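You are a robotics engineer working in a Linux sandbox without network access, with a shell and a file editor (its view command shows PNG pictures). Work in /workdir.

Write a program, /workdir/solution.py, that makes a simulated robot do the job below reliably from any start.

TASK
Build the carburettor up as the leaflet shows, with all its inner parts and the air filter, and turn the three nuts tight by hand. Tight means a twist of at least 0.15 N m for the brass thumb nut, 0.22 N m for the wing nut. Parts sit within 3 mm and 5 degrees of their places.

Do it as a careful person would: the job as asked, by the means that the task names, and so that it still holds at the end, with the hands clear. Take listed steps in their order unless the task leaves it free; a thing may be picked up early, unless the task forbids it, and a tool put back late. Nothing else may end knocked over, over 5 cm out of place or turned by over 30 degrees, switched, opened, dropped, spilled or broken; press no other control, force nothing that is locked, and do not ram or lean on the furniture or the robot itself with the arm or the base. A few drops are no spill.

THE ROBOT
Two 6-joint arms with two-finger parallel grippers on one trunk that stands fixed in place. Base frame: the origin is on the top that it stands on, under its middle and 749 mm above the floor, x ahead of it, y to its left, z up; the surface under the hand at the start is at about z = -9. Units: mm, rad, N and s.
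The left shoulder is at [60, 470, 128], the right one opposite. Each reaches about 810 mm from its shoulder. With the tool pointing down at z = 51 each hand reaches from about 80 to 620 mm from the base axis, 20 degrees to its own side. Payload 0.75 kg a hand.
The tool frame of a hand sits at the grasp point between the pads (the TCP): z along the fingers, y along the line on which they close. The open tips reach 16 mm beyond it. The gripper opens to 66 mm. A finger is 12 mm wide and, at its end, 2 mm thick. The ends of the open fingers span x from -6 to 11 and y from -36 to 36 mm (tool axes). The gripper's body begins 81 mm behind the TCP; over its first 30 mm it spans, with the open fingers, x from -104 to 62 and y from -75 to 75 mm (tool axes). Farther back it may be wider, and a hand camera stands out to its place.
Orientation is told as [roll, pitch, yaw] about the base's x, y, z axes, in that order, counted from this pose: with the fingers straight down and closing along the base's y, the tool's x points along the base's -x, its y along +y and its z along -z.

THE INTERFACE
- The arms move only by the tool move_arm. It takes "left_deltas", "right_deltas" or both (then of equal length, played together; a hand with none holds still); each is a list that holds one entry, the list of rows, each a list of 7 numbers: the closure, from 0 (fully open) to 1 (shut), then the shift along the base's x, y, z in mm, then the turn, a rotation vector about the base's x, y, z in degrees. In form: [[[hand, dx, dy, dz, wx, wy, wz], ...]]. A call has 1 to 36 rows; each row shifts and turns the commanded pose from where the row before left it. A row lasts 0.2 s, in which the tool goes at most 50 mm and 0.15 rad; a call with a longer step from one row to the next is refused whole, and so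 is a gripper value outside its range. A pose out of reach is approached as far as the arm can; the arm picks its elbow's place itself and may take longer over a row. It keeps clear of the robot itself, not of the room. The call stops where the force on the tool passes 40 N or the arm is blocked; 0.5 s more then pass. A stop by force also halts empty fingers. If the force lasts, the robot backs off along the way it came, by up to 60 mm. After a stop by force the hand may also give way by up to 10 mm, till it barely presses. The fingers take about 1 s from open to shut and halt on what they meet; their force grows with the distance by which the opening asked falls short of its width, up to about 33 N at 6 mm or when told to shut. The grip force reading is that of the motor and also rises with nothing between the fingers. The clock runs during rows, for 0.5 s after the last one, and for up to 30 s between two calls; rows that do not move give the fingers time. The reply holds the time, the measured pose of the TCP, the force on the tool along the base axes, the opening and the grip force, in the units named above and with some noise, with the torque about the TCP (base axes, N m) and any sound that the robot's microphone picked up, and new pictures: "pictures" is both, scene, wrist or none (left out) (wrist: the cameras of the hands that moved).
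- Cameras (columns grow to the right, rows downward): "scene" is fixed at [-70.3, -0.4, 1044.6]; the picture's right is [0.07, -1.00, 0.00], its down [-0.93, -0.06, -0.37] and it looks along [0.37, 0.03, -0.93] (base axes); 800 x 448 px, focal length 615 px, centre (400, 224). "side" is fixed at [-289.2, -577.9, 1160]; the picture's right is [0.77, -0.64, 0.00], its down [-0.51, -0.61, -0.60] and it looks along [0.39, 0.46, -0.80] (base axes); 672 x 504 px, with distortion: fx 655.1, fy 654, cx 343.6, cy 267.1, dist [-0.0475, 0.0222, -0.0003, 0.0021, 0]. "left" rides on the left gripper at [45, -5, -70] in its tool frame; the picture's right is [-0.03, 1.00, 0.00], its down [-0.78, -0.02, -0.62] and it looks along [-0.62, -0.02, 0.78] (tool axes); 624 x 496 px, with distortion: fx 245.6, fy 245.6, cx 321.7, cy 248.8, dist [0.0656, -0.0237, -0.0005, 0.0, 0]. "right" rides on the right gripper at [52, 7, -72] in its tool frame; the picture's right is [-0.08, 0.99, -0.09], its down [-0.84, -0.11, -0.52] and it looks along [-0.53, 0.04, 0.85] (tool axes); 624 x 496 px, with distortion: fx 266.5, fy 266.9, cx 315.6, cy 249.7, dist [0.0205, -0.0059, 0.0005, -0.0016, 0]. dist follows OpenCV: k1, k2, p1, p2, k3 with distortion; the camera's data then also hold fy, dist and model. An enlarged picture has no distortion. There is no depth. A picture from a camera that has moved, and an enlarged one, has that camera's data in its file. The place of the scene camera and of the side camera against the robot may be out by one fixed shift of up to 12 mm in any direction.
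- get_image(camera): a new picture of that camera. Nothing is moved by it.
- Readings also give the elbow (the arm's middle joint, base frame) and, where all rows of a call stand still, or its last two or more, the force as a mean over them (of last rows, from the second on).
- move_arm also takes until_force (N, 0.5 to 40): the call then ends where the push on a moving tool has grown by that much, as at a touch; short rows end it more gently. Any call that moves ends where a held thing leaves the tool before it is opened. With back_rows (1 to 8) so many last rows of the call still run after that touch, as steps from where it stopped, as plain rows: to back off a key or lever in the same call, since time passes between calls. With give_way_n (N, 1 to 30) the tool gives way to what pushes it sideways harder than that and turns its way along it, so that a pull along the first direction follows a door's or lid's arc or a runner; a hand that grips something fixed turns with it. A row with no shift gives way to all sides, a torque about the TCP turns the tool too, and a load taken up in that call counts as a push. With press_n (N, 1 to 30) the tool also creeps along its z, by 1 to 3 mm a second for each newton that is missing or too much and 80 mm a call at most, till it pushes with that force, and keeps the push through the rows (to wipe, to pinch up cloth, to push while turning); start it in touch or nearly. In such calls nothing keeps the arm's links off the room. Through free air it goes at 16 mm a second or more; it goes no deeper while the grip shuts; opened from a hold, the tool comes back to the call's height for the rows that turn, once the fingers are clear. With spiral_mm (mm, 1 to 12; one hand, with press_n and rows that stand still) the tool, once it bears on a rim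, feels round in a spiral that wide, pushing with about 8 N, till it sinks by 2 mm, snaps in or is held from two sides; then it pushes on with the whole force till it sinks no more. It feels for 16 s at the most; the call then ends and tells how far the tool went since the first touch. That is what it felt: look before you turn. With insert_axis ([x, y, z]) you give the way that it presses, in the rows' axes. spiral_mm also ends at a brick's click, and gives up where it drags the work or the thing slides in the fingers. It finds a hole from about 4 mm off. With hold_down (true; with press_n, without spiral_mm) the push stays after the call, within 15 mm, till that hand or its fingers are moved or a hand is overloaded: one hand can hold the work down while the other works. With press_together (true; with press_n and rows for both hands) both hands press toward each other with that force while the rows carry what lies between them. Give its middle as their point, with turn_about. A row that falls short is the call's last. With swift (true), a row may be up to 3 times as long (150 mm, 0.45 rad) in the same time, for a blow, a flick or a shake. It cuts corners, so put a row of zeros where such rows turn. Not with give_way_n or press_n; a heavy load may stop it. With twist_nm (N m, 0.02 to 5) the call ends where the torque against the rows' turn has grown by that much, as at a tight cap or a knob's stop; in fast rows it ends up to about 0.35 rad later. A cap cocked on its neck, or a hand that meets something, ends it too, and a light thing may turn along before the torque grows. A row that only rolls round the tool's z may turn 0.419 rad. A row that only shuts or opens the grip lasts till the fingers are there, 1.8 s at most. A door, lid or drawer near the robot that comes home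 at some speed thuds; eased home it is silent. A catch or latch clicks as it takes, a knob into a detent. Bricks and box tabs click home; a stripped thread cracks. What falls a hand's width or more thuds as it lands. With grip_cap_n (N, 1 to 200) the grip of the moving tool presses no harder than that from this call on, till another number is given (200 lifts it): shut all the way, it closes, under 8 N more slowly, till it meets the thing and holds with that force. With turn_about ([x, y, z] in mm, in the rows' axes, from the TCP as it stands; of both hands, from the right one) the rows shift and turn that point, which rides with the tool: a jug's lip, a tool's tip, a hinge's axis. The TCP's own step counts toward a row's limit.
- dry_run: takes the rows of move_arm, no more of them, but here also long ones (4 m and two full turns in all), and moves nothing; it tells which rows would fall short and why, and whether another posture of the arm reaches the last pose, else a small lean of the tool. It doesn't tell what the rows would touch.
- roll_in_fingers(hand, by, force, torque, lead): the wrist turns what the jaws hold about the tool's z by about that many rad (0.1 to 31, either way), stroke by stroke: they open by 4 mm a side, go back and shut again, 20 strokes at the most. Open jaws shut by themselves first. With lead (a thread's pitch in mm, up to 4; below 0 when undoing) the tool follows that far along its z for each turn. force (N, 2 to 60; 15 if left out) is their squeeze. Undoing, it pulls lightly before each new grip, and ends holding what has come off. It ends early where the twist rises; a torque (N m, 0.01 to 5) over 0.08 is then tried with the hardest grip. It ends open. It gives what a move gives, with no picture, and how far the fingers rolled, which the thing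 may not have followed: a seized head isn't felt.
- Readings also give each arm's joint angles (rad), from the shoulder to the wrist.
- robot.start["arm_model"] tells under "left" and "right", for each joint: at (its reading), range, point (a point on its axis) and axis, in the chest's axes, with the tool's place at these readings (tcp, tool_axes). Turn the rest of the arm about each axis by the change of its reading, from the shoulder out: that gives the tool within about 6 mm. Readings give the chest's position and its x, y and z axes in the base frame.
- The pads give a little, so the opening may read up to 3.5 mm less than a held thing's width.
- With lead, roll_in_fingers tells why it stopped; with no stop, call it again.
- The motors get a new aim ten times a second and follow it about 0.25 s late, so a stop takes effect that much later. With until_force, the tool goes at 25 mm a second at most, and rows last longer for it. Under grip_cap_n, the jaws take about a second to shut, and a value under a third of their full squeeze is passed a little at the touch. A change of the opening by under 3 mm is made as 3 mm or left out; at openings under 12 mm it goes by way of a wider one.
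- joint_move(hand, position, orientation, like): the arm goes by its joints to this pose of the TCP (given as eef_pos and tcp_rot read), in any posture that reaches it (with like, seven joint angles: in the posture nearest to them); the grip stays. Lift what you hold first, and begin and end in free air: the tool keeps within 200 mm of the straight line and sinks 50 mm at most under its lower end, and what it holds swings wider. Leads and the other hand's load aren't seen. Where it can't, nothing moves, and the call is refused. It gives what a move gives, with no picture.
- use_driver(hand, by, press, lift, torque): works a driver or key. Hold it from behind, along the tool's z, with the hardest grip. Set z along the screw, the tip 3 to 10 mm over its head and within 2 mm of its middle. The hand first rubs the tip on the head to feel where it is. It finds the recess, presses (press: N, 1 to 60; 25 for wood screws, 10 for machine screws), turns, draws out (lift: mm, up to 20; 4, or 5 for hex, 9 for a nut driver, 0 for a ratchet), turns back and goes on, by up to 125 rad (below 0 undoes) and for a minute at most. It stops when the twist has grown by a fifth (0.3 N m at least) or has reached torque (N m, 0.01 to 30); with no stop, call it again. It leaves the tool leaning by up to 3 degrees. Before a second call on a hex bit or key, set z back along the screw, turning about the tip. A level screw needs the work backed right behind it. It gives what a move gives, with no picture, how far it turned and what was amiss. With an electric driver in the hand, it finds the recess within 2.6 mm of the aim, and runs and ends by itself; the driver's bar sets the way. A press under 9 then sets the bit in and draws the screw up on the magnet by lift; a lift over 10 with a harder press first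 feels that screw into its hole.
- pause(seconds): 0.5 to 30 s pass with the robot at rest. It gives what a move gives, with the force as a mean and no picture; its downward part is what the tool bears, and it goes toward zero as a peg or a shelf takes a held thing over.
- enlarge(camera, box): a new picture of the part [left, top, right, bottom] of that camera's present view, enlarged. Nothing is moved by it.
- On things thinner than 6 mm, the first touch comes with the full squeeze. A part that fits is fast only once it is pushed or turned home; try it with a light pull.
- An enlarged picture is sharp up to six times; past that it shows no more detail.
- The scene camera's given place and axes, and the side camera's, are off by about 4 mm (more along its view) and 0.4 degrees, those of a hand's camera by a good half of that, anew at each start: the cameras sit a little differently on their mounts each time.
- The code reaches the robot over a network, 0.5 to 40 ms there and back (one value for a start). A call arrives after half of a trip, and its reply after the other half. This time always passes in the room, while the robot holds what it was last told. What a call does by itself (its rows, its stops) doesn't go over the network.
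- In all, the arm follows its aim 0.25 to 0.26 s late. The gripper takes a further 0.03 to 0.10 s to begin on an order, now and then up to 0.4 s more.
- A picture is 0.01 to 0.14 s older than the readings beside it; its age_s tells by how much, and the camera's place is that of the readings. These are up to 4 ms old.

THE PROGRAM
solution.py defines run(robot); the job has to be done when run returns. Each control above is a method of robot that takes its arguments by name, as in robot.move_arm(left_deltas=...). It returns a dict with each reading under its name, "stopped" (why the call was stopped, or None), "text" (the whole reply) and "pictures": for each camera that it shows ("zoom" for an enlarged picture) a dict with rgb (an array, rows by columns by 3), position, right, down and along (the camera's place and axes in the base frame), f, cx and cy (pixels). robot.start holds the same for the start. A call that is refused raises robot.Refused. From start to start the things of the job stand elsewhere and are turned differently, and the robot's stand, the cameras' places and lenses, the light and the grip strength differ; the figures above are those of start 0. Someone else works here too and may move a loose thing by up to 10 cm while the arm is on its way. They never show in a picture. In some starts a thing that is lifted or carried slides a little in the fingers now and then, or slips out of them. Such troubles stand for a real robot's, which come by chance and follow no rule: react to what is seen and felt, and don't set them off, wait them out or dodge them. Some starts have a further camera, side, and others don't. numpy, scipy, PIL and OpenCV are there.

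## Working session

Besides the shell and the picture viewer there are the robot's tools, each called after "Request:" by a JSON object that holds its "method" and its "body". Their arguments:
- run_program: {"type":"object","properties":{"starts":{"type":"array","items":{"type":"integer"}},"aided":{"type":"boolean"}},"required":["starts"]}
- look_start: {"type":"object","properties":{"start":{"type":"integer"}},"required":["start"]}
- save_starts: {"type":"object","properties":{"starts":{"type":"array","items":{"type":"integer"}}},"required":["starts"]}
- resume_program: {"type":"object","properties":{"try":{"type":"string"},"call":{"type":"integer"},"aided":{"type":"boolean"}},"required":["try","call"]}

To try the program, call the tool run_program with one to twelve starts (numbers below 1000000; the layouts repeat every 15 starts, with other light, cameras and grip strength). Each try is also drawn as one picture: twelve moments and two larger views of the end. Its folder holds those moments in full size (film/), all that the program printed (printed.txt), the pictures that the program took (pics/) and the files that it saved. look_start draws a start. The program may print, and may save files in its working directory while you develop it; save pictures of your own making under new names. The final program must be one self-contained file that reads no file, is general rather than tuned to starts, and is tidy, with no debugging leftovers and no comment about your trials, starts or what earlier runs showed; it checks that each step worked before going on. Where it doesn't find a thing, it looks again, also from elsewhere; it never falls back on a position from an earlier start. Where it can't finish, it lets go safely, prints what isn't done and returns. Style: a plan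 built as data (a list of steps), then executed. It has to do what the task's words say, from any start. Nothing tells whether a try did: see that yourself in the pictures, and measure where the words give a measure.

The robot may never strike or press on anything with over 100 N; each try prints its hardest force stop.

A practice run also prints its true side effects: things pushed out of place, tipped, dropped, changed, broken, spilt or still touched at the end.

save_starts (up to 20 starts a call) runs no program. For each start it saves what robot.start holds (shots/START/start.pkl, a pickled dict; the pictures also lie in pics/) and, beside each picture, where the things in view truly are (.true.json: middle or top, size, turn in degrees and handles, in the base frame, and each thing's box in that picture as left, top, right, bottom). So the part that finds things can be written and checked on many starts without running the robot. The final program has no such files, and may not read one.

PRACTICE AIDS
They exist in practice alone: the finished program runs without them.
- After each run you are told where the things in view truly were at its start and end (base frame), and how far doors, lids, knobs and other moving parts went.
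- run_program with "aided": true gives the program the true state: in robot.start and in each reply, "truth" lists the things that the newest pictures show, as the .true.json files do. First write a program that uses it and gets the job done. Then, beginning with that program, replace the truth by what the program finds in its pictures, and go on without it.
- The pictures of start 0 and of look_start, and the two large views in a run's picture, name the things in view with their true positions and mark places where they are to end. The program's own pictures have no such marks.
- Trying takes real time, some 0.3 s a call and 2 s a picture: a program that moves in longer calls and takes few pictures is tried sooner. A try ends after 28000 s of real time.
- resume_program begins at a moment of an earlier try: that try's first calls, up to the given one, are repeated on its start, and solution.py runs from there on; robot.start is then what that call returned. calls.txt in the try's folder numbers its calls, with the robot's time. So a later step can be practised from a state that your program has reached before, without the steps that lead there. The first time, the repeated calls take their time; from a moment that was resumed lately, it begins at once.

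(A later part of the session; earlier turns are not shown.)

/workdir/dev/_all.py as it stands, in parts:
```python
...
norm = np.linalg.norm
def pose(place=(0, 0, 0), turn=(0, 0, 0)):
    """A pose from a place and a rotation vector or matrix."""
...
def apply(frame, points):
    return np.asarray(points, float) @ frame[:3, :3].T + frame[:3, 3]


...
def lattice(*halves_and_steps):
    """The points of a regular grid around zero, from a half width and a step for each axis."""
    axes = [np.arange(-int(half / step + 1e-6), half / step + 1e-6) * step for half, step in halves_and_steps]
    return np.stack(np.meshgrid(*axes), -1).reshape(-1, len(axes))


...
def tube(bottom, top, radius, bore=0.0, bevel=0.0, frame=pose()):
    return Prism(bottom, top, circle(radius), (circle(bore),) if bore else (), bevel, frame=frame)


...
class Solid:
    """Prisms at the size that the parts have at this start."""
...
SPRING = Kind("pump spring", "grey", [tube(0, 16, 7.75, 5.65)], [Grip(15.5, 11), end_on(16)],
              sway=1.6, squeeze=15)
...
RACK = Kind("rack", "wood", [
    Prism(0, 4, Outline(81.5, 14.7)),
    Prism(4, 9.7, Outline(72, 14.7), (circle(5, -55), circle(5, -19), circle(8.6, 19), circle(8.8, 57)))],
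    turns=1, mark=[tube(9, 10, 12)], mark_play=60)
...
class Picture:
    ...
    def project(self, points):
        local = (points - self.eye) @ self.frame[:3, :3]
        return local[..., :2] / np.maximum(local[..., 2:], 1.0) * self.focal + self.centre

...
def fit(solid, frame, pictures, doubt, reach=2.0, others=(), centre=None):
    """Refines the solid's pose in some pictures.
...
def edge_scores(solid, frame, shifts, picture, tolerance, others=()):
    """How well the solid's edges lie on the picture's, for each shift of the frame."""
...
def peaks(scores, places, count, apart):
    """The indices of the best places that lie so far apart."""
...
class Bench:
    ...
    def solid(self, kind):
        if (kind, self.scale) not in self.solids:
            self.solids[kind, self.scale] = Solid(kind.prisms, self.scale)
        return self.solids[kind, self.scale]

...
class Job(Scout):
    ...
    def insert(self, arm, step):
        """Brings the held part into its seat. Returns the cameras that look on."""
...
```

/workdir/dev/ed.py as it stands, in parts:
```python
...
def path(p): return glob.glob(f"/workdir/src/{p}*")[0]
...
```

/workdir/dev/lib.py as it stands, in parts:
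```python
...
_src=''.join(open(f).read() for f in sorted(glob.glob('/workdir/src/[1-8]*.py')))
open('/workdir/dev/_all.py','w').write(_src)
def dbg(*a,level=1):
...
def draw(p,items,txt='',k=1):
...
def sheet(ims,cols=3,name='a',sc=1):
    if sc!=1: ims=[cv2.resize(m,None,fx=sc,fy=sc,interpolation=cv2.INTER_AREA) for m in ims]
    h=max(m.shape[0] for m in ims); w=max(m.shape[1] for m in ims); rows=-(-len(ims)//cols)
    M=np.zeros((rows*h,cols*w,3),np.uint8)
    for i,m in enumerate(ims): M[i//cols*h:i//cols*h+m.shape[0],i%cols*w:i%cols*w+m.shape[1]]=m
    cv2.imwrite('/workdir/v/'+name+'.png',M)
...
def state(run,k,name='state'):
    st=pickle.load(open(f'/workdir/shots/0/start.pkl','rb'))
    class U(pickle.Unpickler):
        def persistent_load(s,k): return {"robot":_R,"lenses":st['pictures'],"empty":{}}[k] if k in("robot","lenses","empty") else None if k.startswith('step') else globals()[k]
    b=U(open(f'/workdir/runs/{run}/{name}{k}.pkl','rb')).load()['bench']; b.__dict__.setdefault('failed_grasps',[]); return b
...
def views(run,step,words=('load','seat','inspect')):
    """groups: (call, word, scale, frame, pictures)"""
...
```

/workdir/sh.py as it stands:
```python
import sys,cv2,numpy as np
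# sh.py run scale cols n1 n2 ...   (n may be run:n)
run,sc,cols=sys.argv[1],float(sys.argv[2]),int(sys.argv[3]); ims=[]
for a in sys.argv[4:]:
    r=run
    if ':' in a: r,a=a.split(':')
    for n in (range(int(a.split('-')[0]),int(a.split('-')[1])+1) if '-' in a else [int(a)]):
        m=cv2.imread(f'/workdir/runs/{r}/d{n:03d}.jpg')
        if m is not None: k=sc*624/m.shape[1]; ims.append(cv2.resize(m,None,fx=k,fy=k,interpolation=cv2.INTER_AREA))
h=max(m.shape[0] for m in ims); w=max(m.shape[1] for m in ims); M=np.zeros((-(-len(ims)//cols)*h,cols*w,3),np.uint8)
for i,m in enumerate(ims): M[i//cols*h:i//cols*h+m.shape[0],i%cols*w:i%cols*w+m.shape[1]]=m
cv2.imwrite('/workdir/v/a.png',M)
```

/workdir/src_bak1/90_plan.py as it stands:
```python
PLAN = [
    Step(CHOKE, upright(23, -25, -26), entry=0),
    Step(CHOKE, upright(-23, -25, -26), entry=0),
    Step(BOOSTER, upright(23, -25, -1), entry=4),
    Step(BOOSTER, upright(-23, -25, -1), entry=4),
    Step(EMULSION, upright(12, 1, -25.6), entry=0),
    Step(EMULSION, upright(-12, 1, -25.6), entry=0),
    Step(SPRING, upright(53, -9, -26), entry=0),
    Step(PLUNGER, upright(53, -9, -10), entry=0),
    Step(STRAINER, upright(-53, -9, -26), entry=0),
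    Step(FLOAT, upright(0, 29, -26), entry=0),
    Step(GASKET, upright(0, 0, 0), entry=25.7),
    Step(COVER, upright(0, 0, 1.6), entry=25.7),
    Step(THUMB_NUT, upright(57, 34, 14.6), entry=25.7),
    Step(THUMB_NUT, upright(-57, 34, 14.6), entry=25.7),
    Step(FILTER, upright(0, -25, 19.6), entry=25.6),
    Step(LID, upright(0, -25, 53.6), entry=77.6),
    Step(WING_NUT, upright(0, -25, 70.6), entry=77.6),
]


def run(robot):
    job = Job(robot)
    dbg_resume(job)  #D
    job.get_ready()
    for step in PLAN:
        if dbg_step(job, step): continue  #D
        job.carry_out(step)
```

```bash
cd /workdir && W=210 ./lg 028_start133 3 0 0 | awk -F'|' '$1>=76 && $1<=131' | grep -v "body 0" | cut -c1-200 | head -90
```

```text
76|  pic 27 load 0.65 [ 0.02 -0.09 -0.34 0.17 0.19 0.03]
76|  pic 28 load 0.65 [ 0.02 -0.09 -0.34 0.17 0.19 0.03]
76|  line up [ 0.55 0.38 0.77 -0.2 -0.34 0. ] support 0.65
77|    reply l F [1.6, -1.2, 3.4] T [0.2, 0.12, 0.02] gap 33.40 26.10
77|   follow l 7 miss [ 0.09 -0.65 0.44] q [-0.23 -1.48 3.88 1.55 -1.29 -1.71] way [-1. 1. 1. 1. -1. -1.] aim [-0. -0.03 0.04 0.06 0.01 0.04]
78|    reply l F [-0.2, -1.2, 2.8] T [0.21, 0.12, 0.02] gap 33.40 26.60
78|   follow l 7 miss [ 0.29 -0.15 0.44] q [-0.81 2.94 -4.68 1.04 6.86 -1.46] way [-1. 1. 1. 1. -1. -1.] aim [-0. -0.03 0.03 0.05 0.01 0.04]
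79|    reply l F [0.6, -0.9, 2.7] T [0.2, 0.06, 0.0] gap 33.40 26.30
79|   follow l 7 miss [ 0.19 -0.35 0.54] q [-0.43 -2.64 6.91 1.35 -6.28 -0.23] way [-1. 1. 1. 1. -1. -1.] aim [-0. -0.03 0.03 0.06 0.01 0.04]
80|    reply l F [0.6, -1.7, 2.8] T [0.19, 0.11, 0.0] gap 33.40 26.10
80|   follow l 7 miss [-0.01 -0.25 -0.06] q [-0.35 -1.58 2.82 1.79 -2.1 -1.95] way [-1. 1. 1. 1. -1. -1.] aim [-0. -0.03 0.03 0.05 0.01 0.04]
80|  settled 4 [0.01 0.25 0.06]
82|  pic 31 load 0.66 [ 0.03 0.01 -0.02 -0. -0.06 0.01]
82|  pic 32 load 0.66 [ 0.03 0.01 -0.02 -0. -0.06 0.01]
82|  line up [ 0.19 0.36 0.37 -0.1 -0.12 0. ] support 0.66
83|    reply l F [-1.0, 1.9, 10.9] T [0.26, 0.04, 0.06] gap 33.40 26.30
83|   follow l 4 miss [0.51 0.09 4.3 ] q [ 0.52 5.37 4.25 -4.44 -6.19 5.49] way [-0. 1. 1. 1. -1. -1.] aim [-0. -0.03 0.03 0.04 0.01 0.04]
83|  down to 17.27 left [-0.43 -0.12 -4.27 0.15 0.19 -0.23]
85|  pic 35 load 0.63 [ 0.12 -0.24 1.74 -2.61 -0.99 -0.05]
85|  pic 36 load 0.63 [ 0.12 -0.24 1.74 -2.61 -0.99 -0.05]
85|  height 23.32 enough 9.00 0.63
86|    reply l F [-1.5, 2.4, 3.8] T [-0.09, 0.11, -0.02] gap 33.40 26.40
86|    TEXT stopped in row 12 (left hand): it sank and bears again, or is held from two sides; the commanded pose is now the measured one ['the left tool went since the first touch: [-0.8, 1.6, -6.7]'
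86|  pressed [259.78 -75.3 94.87]
87|    reply l F [-1.7, 3.7, 6.1] T [-0.16, 0.04, -0.02] gap 33.40 26.00
89|  pic 39 load 0.60 [ 0.97 -1.89 4.11 -9.88 -4.85 0.08]
89|  pic 40 load 0.60 [ 0.97 -1.89 4.11 -9.88 -4.85 0.08]
89|  height after press 20.45 0.60 [ 0.95 -1.27 20.45 -12.62 -6.07 0. ]
90|    reply l F [-0.4, 0.1, -5.2] T [-0.19, -0.11, -0.03] gap 33.40 25.90
90|   follow l 6 miss [ 0.62 -2.69 11.78] q [ 0.64 17.08 3.59 -1.12 8.17 2.5 ] way [ 0. -1. -1. -1. 1. 1.] aim [0. 0. 0. 0. 0. 0.]
92|  pic 43 load 0.64 [-0.56 0.86 0.06 1.31 0.81 -0.14]
92|  pic 44 load 0.64 [-0.56 0.86 0.06 1.31 0.81 -0.14]
92|  line up [ -1.64 3.71 -14.09 12.84 5.81 0. ] support 0.64
93|    reply l F [6.4, -16.3, 2.2] T [0.17, 0.08, 0.0] gap 33.40 25.90
93|   follow l 7 miss [ 0.35 -1.82 11.72] q [ -0.03 26.82 -13.71 1.24 19.26 -1.69] way [-1. -1. 1. 1. -1. -1.] aim [0. 0. 0. 0. 0. 0.]
94|    reply l F [2.5, -6.0, -1.4] T [-0.1, -0.08, -0.04] gap 33.40 25.80
94|   follow l 7 miss [ 0.15 -0.82 2.62] q [ 2.2 -1.66 11.28 -5.84 -6.42 3.78] way [-1. -1. 1. 1. -1. -1.] aim [-0.34 1.21 -9.3 24.86 7.49 2.46]
95|    reply l F [5.2, -14.7, 1.9] T [0.2, 0.11, 0.02] gap 33.40 26.30
95|   follow l 7 miss [ 0.45 -0.62 2.82] q [-0.93 -2.88 14.69 1.63 -9.72 0.77] way [-1. -1. 1. 1. -1. -1.] aim [ -0.37 1.58 -10.42 25.27 10.31 1.5 ]
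96|    reply l F [6.1, -16.4, 1.7] T [0.18, 0.11, -0.05] gap 33.40 25.80
96|   follow l 7 miss [-0.55 0.08 -0.88] q [ 0.83 -4.89 6.62 0.07 -6.94 2.93] way [-1. -1. 1. 1. -1. -1.] aim [ -0.48 1.77 -11.22 25.9 9.96 0.87]
97|    reply l F [2.5, -6.2, -1.5] T [-0.11, 0.0, -0.02] gap 33.40 26.30
97|   follow l 7 miss [ 0.65 -0.52 -0.68] q [-0.83 -7.15 11.26 0.22 -6.09 -0.7 ] way [-1. -1. 1. 1. -1. -1.] aim [ -0.37 1.77 -11.08 24.98 9.56 0.32]
97|  settled 5 [-0.65 0.52 0.68]
99|  pic 47 load 0.67 [ 0.09 -0.23 -0.48 -0.49 -0.51 -0.05]
99|  pic 48 load 0.67 [ 0.09 -0.23 -0.48 -0.49 -0.51 -0.05]
99|  line up [-0.47 0.76 1.36 0.38 0.51 0. ] support 0.67
100|    reply l F [6.0, -15.9, 1.3] T [0.17, 0.06, -0.01] gap 33.40 26.40
100|   follow l 7 miss [-0.69 -0.39 1.77] q [ 2.69 -1.81 9.14 -3.96 -7.67 1.11] way [-1. -1. 1. 1. -1. -1.] aim [ -0.47 1.87 -10.97 24.69 9.43 0.25]
101|    reply l F [1.6, -5.2, -2.6] T [-0.11, -0.02, -0.04] gap 33.40 26.50
101|   follow l 7 miss [ 0.21 -0.39 0.07] q [-0.48 -1.4 2.81 1.03 -0.2 0.07] way [-1. -1. 1. 1. -1. -1.] aim [ -0.46 2. -11.36 24.93 10.06 0.45]
102|    reply l F [4.0, -11.7, 0.7] T [0.2, 0.12, -0.03] gap 33.40 26.30
102|   follow l 7 miss [-0.19 0.01 1.37] q [ 0.21 -2.57 9.53 0.27 -8.87 0.29] way [-1. -1. 1. 1. -1. -1.] aim [ -0.49 2.06 -11.39 25.18 10.04 0.4 ]
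103|    reply l F [6.0, -17.4, 2.5] T [0.2, 0.11, -0.01] gap 33.40 26.30
103|   follow l 7 miss [ 0.01 -0.29 -0.33] q [ 0.72 -6.06 10.43 -1.69 -7.49 1.04] way [-1. -1. 1. 1. -1. -1.] aim [ -0.52 2.12 -11.63 25.38 10.1 0.4 ]
103|  settled 4 [-0.01 0.29 0.33]
105|  pic 51 load 0.68 [-0.09 0.04 0.05 0.08 0.29 -0.02]
105|  pic 52 load 0.68 [-0.09 0.04 0.05 0.08 0.29 -0.02]
105|  line up [-0.05 0.31 0.75 -0.17 -0.11 0. ] support 0.68
106|    reply l F [4.5, -13.9, 5.6] T [0.21, 0.17, 0.0] gap 33.40 26.10
106|   follow l 4 miss [-0.23 -0.07 6.45] q [ 0.81 10.87 0.42 -1.15 -2.46 2.83] way [-0. -1. 1. 0. -1. -1.] aim [ -0.56 2.2 -11.72 25.45 10.25 0.4 ]
106|  down to 17.25 left [ 0.26 0.04 -6.47 0.46 0.21 -0.11]
108|  pic 55 load 0.64 [ 0.05 0.22 0.36 0.32 -0.1 -0.03]
108|  pic 56 load 0.64 [ 0.05 0.22 0.36 0.32 -0.1 -0.03]
108|  height 24.15 enough 20.25 0.64
109|    reply l F [0.3, -0.7, 5.1] T [-0.19, 0.08, -0.04] gap 33.40 25.90
109|    TEXT stopped in row 12 (left hand): it sank and bears again, or is held from two sides; the commanded pose is now the measured one ['the left tool went since the first touch: [1.0, -0.6, -7.0]
109|  pressed [263.08 -82.57 91.74]
110|    reply l F [2.0, -7.6, 5.0] T [0.24, 0.12, 0.01] gap 33.40 26.20
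112|  pic 59 load 0.58 [ -0.33 -0.05 5.41 -10.96 -4.36 -0.18]
112|  pic 60 load 0.58 [ -0.33 -0.05 5.41 -10.96 -4.36 -0.18]
112|  height after press 22.36 0.58 [ 1.02 -1.9 22.36 -12.56 -5.52 0. ]
113|    reply l F [0.3, 1.6, -5.0] T [-0.22, -0.01, 0.02] gap 33.40 25.90
113|   follow l 5 miss [ 0.71 -2.46 12.55] q [ 0.03 12.58 16. 0.62 -4.38 -0.54] way [ 0. -1. -1. 0. 1. 1.] aim [0. 0. 0. 0. 0. 0.]
115|  pic 63 load 0.64 [ 0.03 0.08 0.16 -0.24 -0.24 -0.01]
115|  pic 64 load 0.64 [ 0.03 0.08 0.16 -0.24 -0.24 -0.01]
115|  line up [ -2.11 4.73 -14.68 14.09 6.2 0. ] support 0.64
116|    reply l F [-1.4, 4.0, -1.0] T [-0.09, -0.07, 0.07] gap 33.40 25.80
116|   follow l 5 miss [-0.38 -1.35 5.49] q [ 0.24 57.98 -95.85 4.64 57.08 2.56] way [ 1. 1. -1. -1. 1. 1.] aim [0. 0. 0. 0. 0. 0.]
117|    reply l F [0.0, 0.2, 1.2] T [0.09, 0.06, 0.01] gap 33.40 25.80
117|   follow l 6 miss [ 1. -1.34 10.86] q [ -1.81 48.05 -57.45 3.45 35.63 -0.47] way [-1. 1. -1. 1. 1. -1.] aim [0. 0. 0. 0. 0. 0.]
118|    reply l F [1.2, -1.6, 6.4] T [0.05, 0.2, 0.02] gap 33.10 25.90
118|   follow l 7 miss [ 0.3 -0.34 2.36] q [ -0.02 22.58 -36.87 -0.44 20.87 0.16] way [-1. 1. -1. 1. 1. -1.] aim [-0.88 1.03 -9.2 20.08 4.05 1.34]
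119|    reply l F [1.9, -4.3, 7.8] T [-0.03, 0.22, -0.02] gap 32.60 26.60
119|   follow l 7 miss [ 0. -1.44 1.76] q [ 0.62 32.72 -58.85 1.38 37.84 2.33] way [-1. 1. -1. 1. 1. -1.] aim [ -1.01 1.17 -10.18 22.39 5.22 1.71]
120|    reply l F [3.0, -5.8, 9.7] T [0.15, 0.31, 0.01] gap 32.60 25.80
120|   follow l 7 miss [-0.1 -0.54 1.56] q [ 0.06 31.1 -56.57 1.87 32.24 1.58] way [-1. 1. -1. 1. 1. -1.] aim [ -1.05 1.6 -10.59 25.24 6.05 1.87]
121|    reply l F [2.4, -7.5, 9.8] T [0.19, 0.29, -0.02] gap 32.60 26.00
121|   follow l 7 miss [-0.1 0.16 0.96] q [ -0.31 29.15 -55. 1.72 28.29 5.89] way [-1. 1. -1. 1. 1. -1.] aim [ -1.05 1.72 -10.87 26.45 6.22 1.99]
121|  settled 5 [ 0.1 -0.16 -0.96]
```

```bash
cd /workdir && for f in runs/02[2-8]*; do r=$(basename $f); [ -f $f/log.txt ] && awk -F'|' -v r=$r '/pressed \[/{p=1;n=0;t=prev} /follow/{if(p){n++; if(n==1)a=$3; if(n==4){print r,$2,substr(t,1,45),"|",substr(a,1,42),"|",substr($3,index($3,"aim")); p=0}}} /TEXT/{prev=$3} /reply/{prev=""}' $f/log.txt; done | cut -c1-200; python sh.py 028_start133 0.8 2 31-32 35-36
```

```text
025_start12 679     TEXT None ['the left tool went since the  |    follow l 9 miss [4.92 1.72 3.66] q [ -6 | aim [-3.47 -2.26 -2.13 -5. 11.17 -5.04]
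025_start8 1148     TEXT stopped in row 12 (right hand): it s |    follow r 4 miss [-0.11 -0.69 5.1 ] q [  | aim [0. 0. 0. 0. 0. 0.]
027_start132 599     TEXT stopped in row 12 (left hand): it sa |    follow l 5 miss [ 0.82 -1.66 9.93] q [  | aim [ 0.44 0.55 -8.56 22.12 -13.89 -5.84]
027_start133 188     TEXT None ['the right tool went since the |    follow r 5 miss [ 0.36 -2.77 -0.75] q [ | aim [-0.01 -0. 0.03 0.05 -0.04 0.05]
027_start133 239     TEXT None ['the left tool went since the  |    follow l 5 miss [ 1.05 -2.71 2.85] q [  | aim [ 0.15 2.68 -2.52 7.9 9.15 2.03]
028_start128 294     TEXT None ['the left tool went since the  |    follow l 6 miss [ 2.53 -3.98 2.42] q [- | aim [ -3.52 2.7 -0.67 14.71 -12.24 -4.31]
028_start131 226     TEXT None ['the left tool went since the  |    follow l 6 miss [-0.42 0.2 4.12] q [ 0. | aim [ 1.78 0.46 -3.78 9.53 4.8 6.38]
028_start131 263     TEXT stopped in row 12 (left hand): it sa |    follow l 5 miss [-0.5 -3.49 9.39] q [ 0 | aim [ -1.28 -1.57 -8.66 26.49 -13.99 -8.78]
028_start133 95     TEXT stopped in row 12 (left hand): it sa |    follow l 6 miss [ 0.62 -2.69 11.78] q [ | aim [ -0.37 1.58 -10.42 25.27 10.31 1.5 ]
028_start133 118     TEXT stopped in row 12 (left hand): it sa |    follow l 5 miss [ 0.71 -2.46 12.55] q [ | aim [-0.88 1.03 -9.2 20.08 4.05 1.34]
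028_start133 182     TEXT None ['the left tool went since the  |    follow l 3 miss [ 0.07 -0.25 -5.55] q [ | aim [-1.22 0.13 4.15 0.15 -1.73 -1.78]
028_start133 212     TEXT None ['the left tool went since the  |    follow l 3 miss [ 0.08 -0.15 -5.33] q [ | aim [-11.69 -12.38 11.59 -13.52 5.24 -8.89]
```

View /workdir/v/a.png

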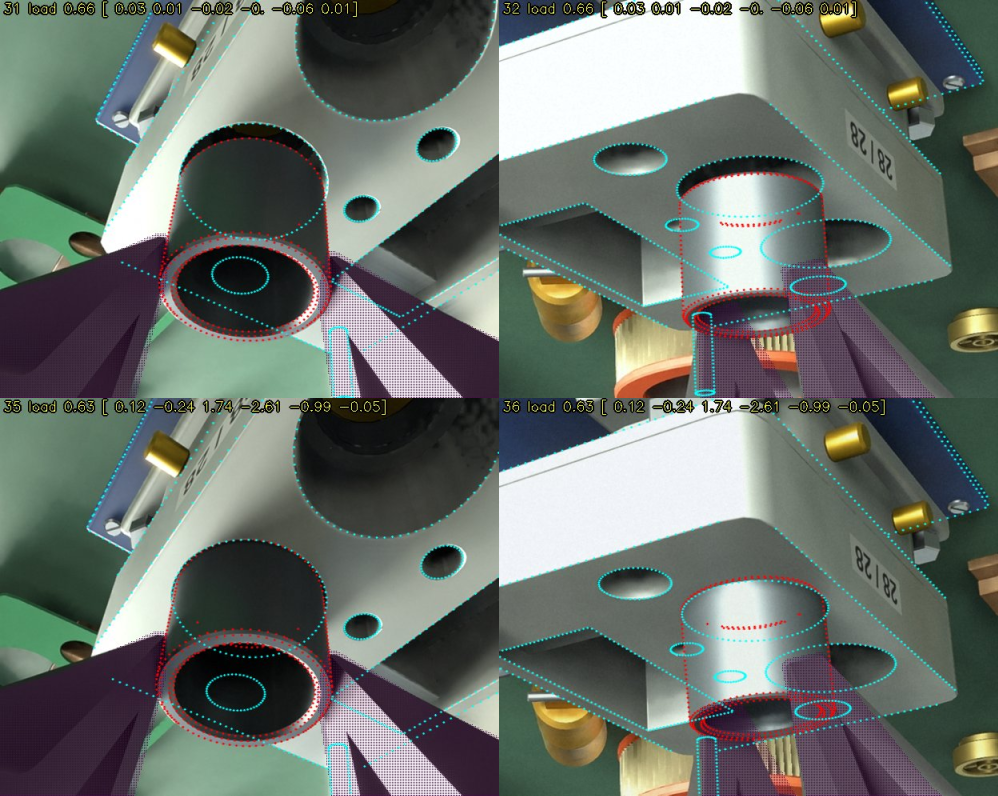

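```bash
cd /workdir && python sh.py 028_start133 0.8 2 241-242 246-247
```

```text
(no output)
```

View /workdir/v/a.png

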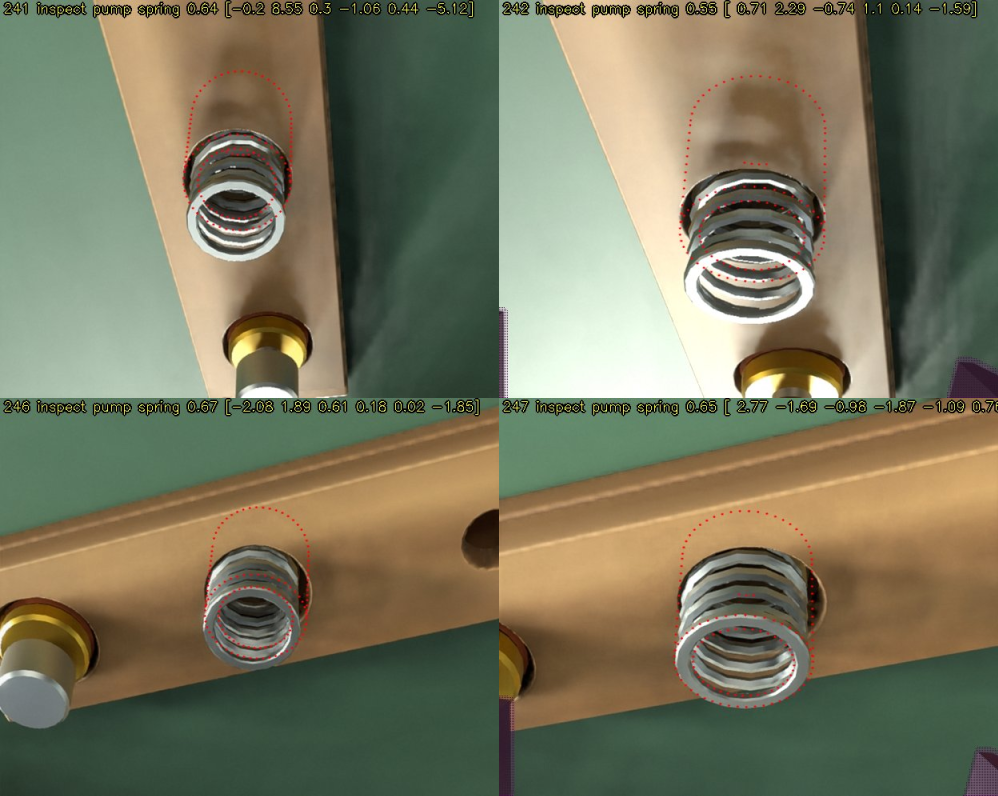

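```bash
cd /workdir && cat > /tmp/s2.py <<'E'
import sys; sys.path.insert(0,'/workdir/dev')
from lib import *
ims=[]
for f in sorted(glob.glob('runs/02[2-8]*/state6.pkl')):
    run=f.split('/')[1]
    try: b=state(run,6); V=views(run,6,('inspect',))
    except Exception as e: print(run,e); continue
    if not V: continue
    c,w,sc,fr,P=V[0]; S=Solid(SPRING.prisms,sc)
    th=[t for t in b.loose if t.kind is SPRING][0]
    if norm(th.frame[:3,3]-fr[:3,3])>20: continue
    others=[(b.solid(one.kind), one.frame) for one in b.loose if one.kind is RACK]
    shifts=lattice((12,1.2),(12,1.2),(0,1)); sc_=edge_scores(S,th.frame,shifts,P[0],1.3*1.2,others)
    out=[]
    for k in peaks(sc_,shifts,9,1.6*1.2):
        F=fit(S,pose(shifts[k])@th.frame,P,[12,12,1.5,.02,.02,.3],1.3*1.2,others,th.frame); out.append(f'{F.support:.2f}/{norm(F.frame[:2,3]-fr[:2,3]):.0f}')
    print(run,*out)
E
python /tmp/s2.py
```

```text
022_start0 0.79/0 0.54/4 0.36/1 0.43/3 0.59/2 0.55/4 0.34/2 0.27/3 0.49/6
022_start1 0.77/0 0.60/2 0.64/2 0.41/2 0.64/4 0.36/2 0.30/2 0.39/2 0.08/5
022_start22 0.83/0 0.62/3 0.71/3 0.29/1 0.52/5 0.23/2 0.57/2 0.39/2 0.45/6
022_start3 0.74/0 0.67/4 0.50/6 0.63/2 0.51/2 0.41/1 0.27/3 0.37/2 0.49/6
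023_start107 0.78/0 0.64/3 0.43/1 0.59/2 0.32/2 0.46/6 0.56/5 0.13/6 0.32/2
023_start109 0.81/0 0.55/4 0.40/2 0.45/1 0.38/3 0.46/3 0.30/2 0.47/6 0.39/5
023_start110 0.69/0 0.54/2 0.41/4 0.36/3 0.36/2 0.36/1 0.35/4 0.55/2 0.16/6
023_start111 0.83/0 0.65/4 0.48/0 0.43/2 0.46/4 0.24/2 0.61/5 0.16/5 0.38/6
025_start10 0.78/0 0.67/3 0.45/2 0.41/6 0.66/3 0.39/2 0.36/2 0.35/5 0.19/4
025_start12 0.59/0 0.25/3 0.46/1 0.32/3 0.12/6 0.20/4 0.19/4 0.21/2 0.25/2
025_start14 0.77/0 0.56/3 0.51/4 0.41/2 0.44/2 0.44/5 0.39/6 0.25/5 0.28/2
025_start8 0.83/0 0.50/0 0.55/5 0.41/1 0.30/3 0.29/3 0.42/6 0.31/2 0.63/3
027_start128 0.33/2 0.23/5 0.34/0 0.13/6 0.25/7 0.15/22 0.14/26 0.25/24 0.12/4
027_start129 0.60/0 0.49/2 0.36/2 0.48/1 0.21/4 0.22/7 0.15/6 0.20/3 0.16/7
027_start130 0.53/1 0.64/0 0.58/3 0.41/3 0.54/1 0.22/5 0.44/2 0.46/2 0.19/6
027_start132 0.65/0 0.56/4 0.43/4 0.37/2 0.43/3 0.23/7 0.43/1 0.33/5 0.45/3
027_start133 0.36/0 0.25/1 0.19/16 0.24/3 0.20/14 0.32/3 0.16/16 0.13/11 0.13/4
028_start125 0.78/0 0.48/4 0.45/2 0.37/2 0.34/2 0.43/4 0.64/3 0.33/6 0.30/1
028_start128 0.71/0 0.69/3 0.32/2 0.32/2 0.56/5 0.35/7 0.18/5 0.16/6 0.37/3
028_start129 0.58/3 0.66/0 0.60/4 0.39/2 0.26/4 0.44/3 0.46/3 0.14/6 0.40/5
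028_start130 0.79/0 0.62/3 0.50/3 0.48/1 0.30/1 0.57/2 0.36/5 0.29/4 0.44/3
028_start131 0.72/0 0.61/6 0.57/4 0.60/4 0.34/1 0.49/10 0.27/2 0.26/11 0.22/7
028_start132 0.82/0 0.69/3 0.43/1 0.58/5 0.40/2 0.57/3 0.43/6 0.14/4 0.37/2
028_start133 0.64/8 0.64/0 0.54/5 0.66/2 0.47/4 0.52/2 0.41/10 0.38/3 0.37/6
028_start134 0.75/0 0.60/3 0.36/2 0.29/2 0.31/4 0.38/5 0.33/2 0.37/4 0.34/2
```

```bash
cd /workdir && cat > /tmp/s3.py <<'E'
import sys; sys.path.insert(0,'/workdir/dev')
from lib import *
ims=[]
for r in (125,132):
    run=f'028_start{r}'
    c,w,sc,fr,P=views(run,6,('load',))[0]
    for p in P:
        S=Solid(SPRING.prisms,sc); m=draw(p,[(S,fr)],'',3); u=((p.project(apply(fr,S.middle))+.5)*3).astype(int)
        ims.append(m[max(0,u[1]-220):u[1]+220,max(0,u[0]-240):u[0]+240])
sheet(ims,2)
E
python /tmp/s3.py
```

```text
(no output)
```

View /workdir/v/a.png

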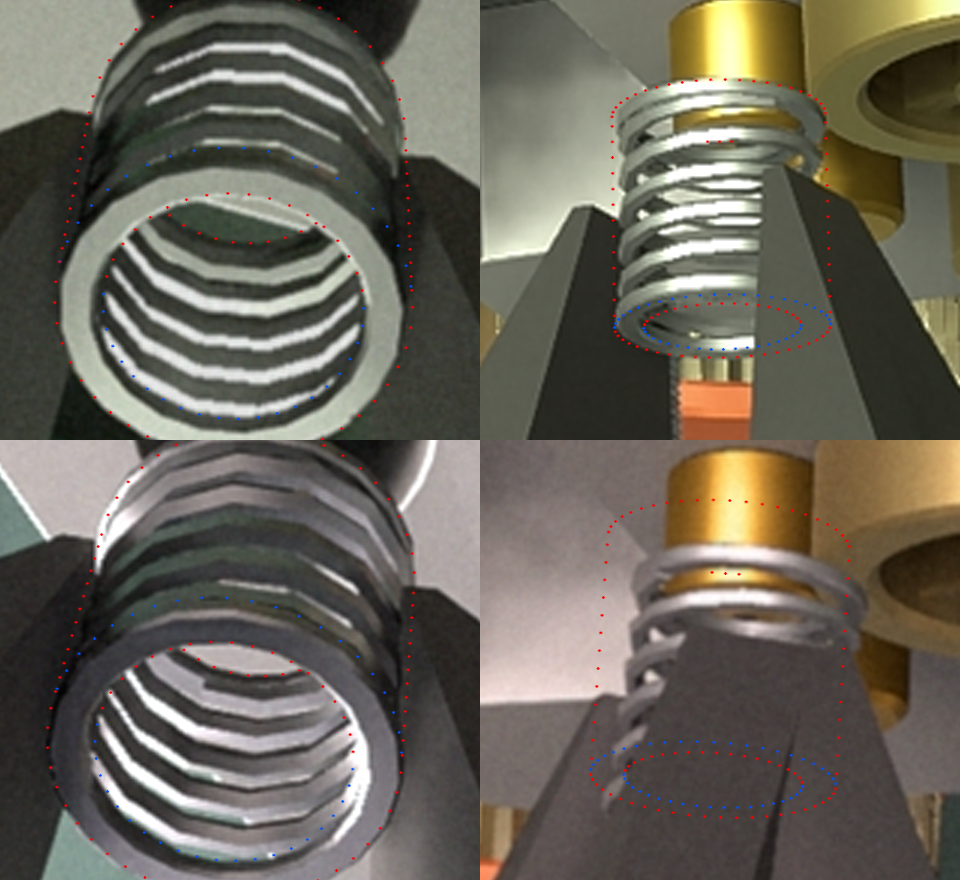

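```bash
cd /workdir && cat > /tmp/s4.py <<'E'
import sys; sys.path.insert(0,'/workdir/dev')
from lib import *
cases=[]
for f in sorted(glob.glob('runs/02[238]*/state6.pkl')):
    run=f.split('/')[1]
    b=state(run,6)
    rack=[(b.solid(one.kind), one.frame) for one in b.loose if one.kind is RACK]
    V=views(run,6,('inspect','load'))
    I=[v for v in V if v[1]=='inspect'][-1:]+[v for v in V if v[1]=='load'][:1]
    for c,w,sc,fr,P in I: cases.append((w,sc,fr,P,rack if w=='inspect' else [b.assembly]))
def score(prisms):
    out={'inspect':[],'load':[]}
    for w,sc,fr,P,o in cases:
        out[w].append(fit(Solid(prisms,sc),fr,P,[3,3,1.5,.06,.06,.1],.7,o).support)
    return np.array([np.mean(v) for v in out.values()]).round(3)
np.set_printoptions(precision=3)
print('now',score(SPRING.prisms))
for R in 7.3,7.45,7.6:
  for r in 5.5,5.7,5.9: print(R,r,score([tube(0,16,R,r)]))
for H in 15.4,15.7,16.3: print('H',H,score([tube(0,H,7.55,5.7)]))
for bv in .25,.4: print('bev',bv,score([tube(0,16,7.7,5.5,bv)]))
print('rings',score([tube(0,1.3,7.55,5.7),tube(14.7,16,7.55,5.7)]))
print('rings+',score([tube(0,14.7,7.55,5.7),tube(14.7,16,7.55,5.7)]))
E
python /tmp/s4.py
```

```text
now [0.833 0.657]
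7.3 5.5 [0.862 0.646]
7.3 5.7 [0.91  0.672]
7.3 5.9 [0.919 0.702]
7.45 5.5 [0.857 0.654]
7.45 5.7 [0.898 0.681]
7.45 5.9 [0.936 0.724]
7.6 5.5 [0.832 0.668]
7.6 5.7 [0.865 0.677]
7.6 5.9 [0.92  0.697]
H 15.4 [0.869 0.674]
H 15.7 [0.878 0.688]
H 16.3 [0.881 0.683]
bev 0.25 [0.82  0.661]
bev 0.4 [0.815 0.668]
rings [0.827 0.592]
rings+ [0.826 0.684]
```

```bash
cd /workdir && sed -i '/^print(.now/,$d' /tmp/s4.py && cat >> /tmp/s4.py <<'E'
for R in 7.35,7.45,7.55:
  for r in 5.9,6.05,6.2: print(R,r,score([tube(0,16,R,r)]))
for H in 15.4,15.7,16.3,16.6: print('H',H,score([tube(0,H,7.45,6)]))
E
python /tmp/s4.py; sed -e 's/S=Solid(SPRING.prisms,sc)/S=Solid([tube(0,16,7.45,6.0)],sc)/; s/\[12,12,1.5,.02,.02,.3\]/[12,12,1.5,.06,.06,.3]/; s/runs\/02\[2-8\]/runs\/02[238]/' /tmp/s2.py > /tmp/s5.py; python /tmp/s5.py
```

```text
7.35 5.9 [0.932 0.706]
7.35 6.05 [0.927 0.723]
7.35 6.2 [0.886 0.713]
7.45 5.9 [0.936 0.724]
7.45 6.05 [0.943 0.732]
7.45 6.2 [0.92  0.726]
7.55 5.9 [0.926 0.714]
7.55 6.05 [0.943 0.729]
7.55 6.2 [0.939 0.727]
H 15.4 [0.918 0.675]
H 15.7 [0.94  0.721]
H 16.3 [0.936 0.73 ]
H 16.6 [0.939 0.718]
022_start0 0.89/1 0.58/3 0.68/2 0.38/3 0.30/1 0.62/5 0.50/1 0.47/7 0.16/6
022_start1 0.93/0 0.64/3 0.54/2 0.34/1 0.51/4 0.33/2 0.15/5 0.43/3 0.44/1
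022_start22 0.94/2 0.69/4 0.50/0 0.43/2 0.59/4 0.58/6 0.43/2 0.09/5 0.47/5
022_start3 0.97/2 0.72/1 0.60/6 0.64/4 0.55/2 0.47/2 0.42/2 0.53/6 0.46/2
023_start107 0.94/1 0.65/4 0.38/1 0.52/3 0.18/3 0.57/6 0.66/4 0.30/3 0.35/3
023_start109 0.92/1 0.70/1 0.57/5 0.62/2 0.49/2 0.43/1 0.35/1 0.41/5 0.28/4
023_start110 0.57/1 0.59/2 0.42/3 0.44/3 0.23/5 0.54/1 0.59/0 0.22/6 0.38/4
023_start111 0.93/2 0.59/3 0.41/1 0.11/2 0.51/4 0.60/3 0.65/5 0.16/4 0.36/2
028_start125 0.89/1 0.58/3 0.50/4 0.52/1 0.45/5 0.35/1 0.10/4 0.45/2 0.34/2
028_start128 0.90/1 0.63/3 0.52/5 0.48/0 0.64/3 0.58/1 0.24/4 0.27/3 0.24/4
028_start129 0.70/0 0.69/4 0.42/2 0.61/6 0.62/3 0.47/1 0.26/5 0.20/7 0.44/6
028_start130 0.92/1 0.69/2 0.55/3 0.52/5 0.36/2 0.36/1 0.17/5 0.45/3 0.19/7
028_start131 0.75/1 0.64/8 0.50/1 0.61/5 0.59/5 0.56/10 0.30/3 0.35/3 0.35/8
028_start132 0.90/2 0.59/4 0.59/5 0.56/1 0.52/2 0.62/3 0.55/7 0.14/4 0.43/1
028_start133 0.92/7 0.62/6 0.66/2 0.66/4 0.50/3 0.48/8 0.42/2 0.46/4 0.62/2
028_start134 0.89/1 0.55/4 0.38/2 0.41/1 0.52/3 0.38/3 0.44/6 0.31/2 0.30/3
```

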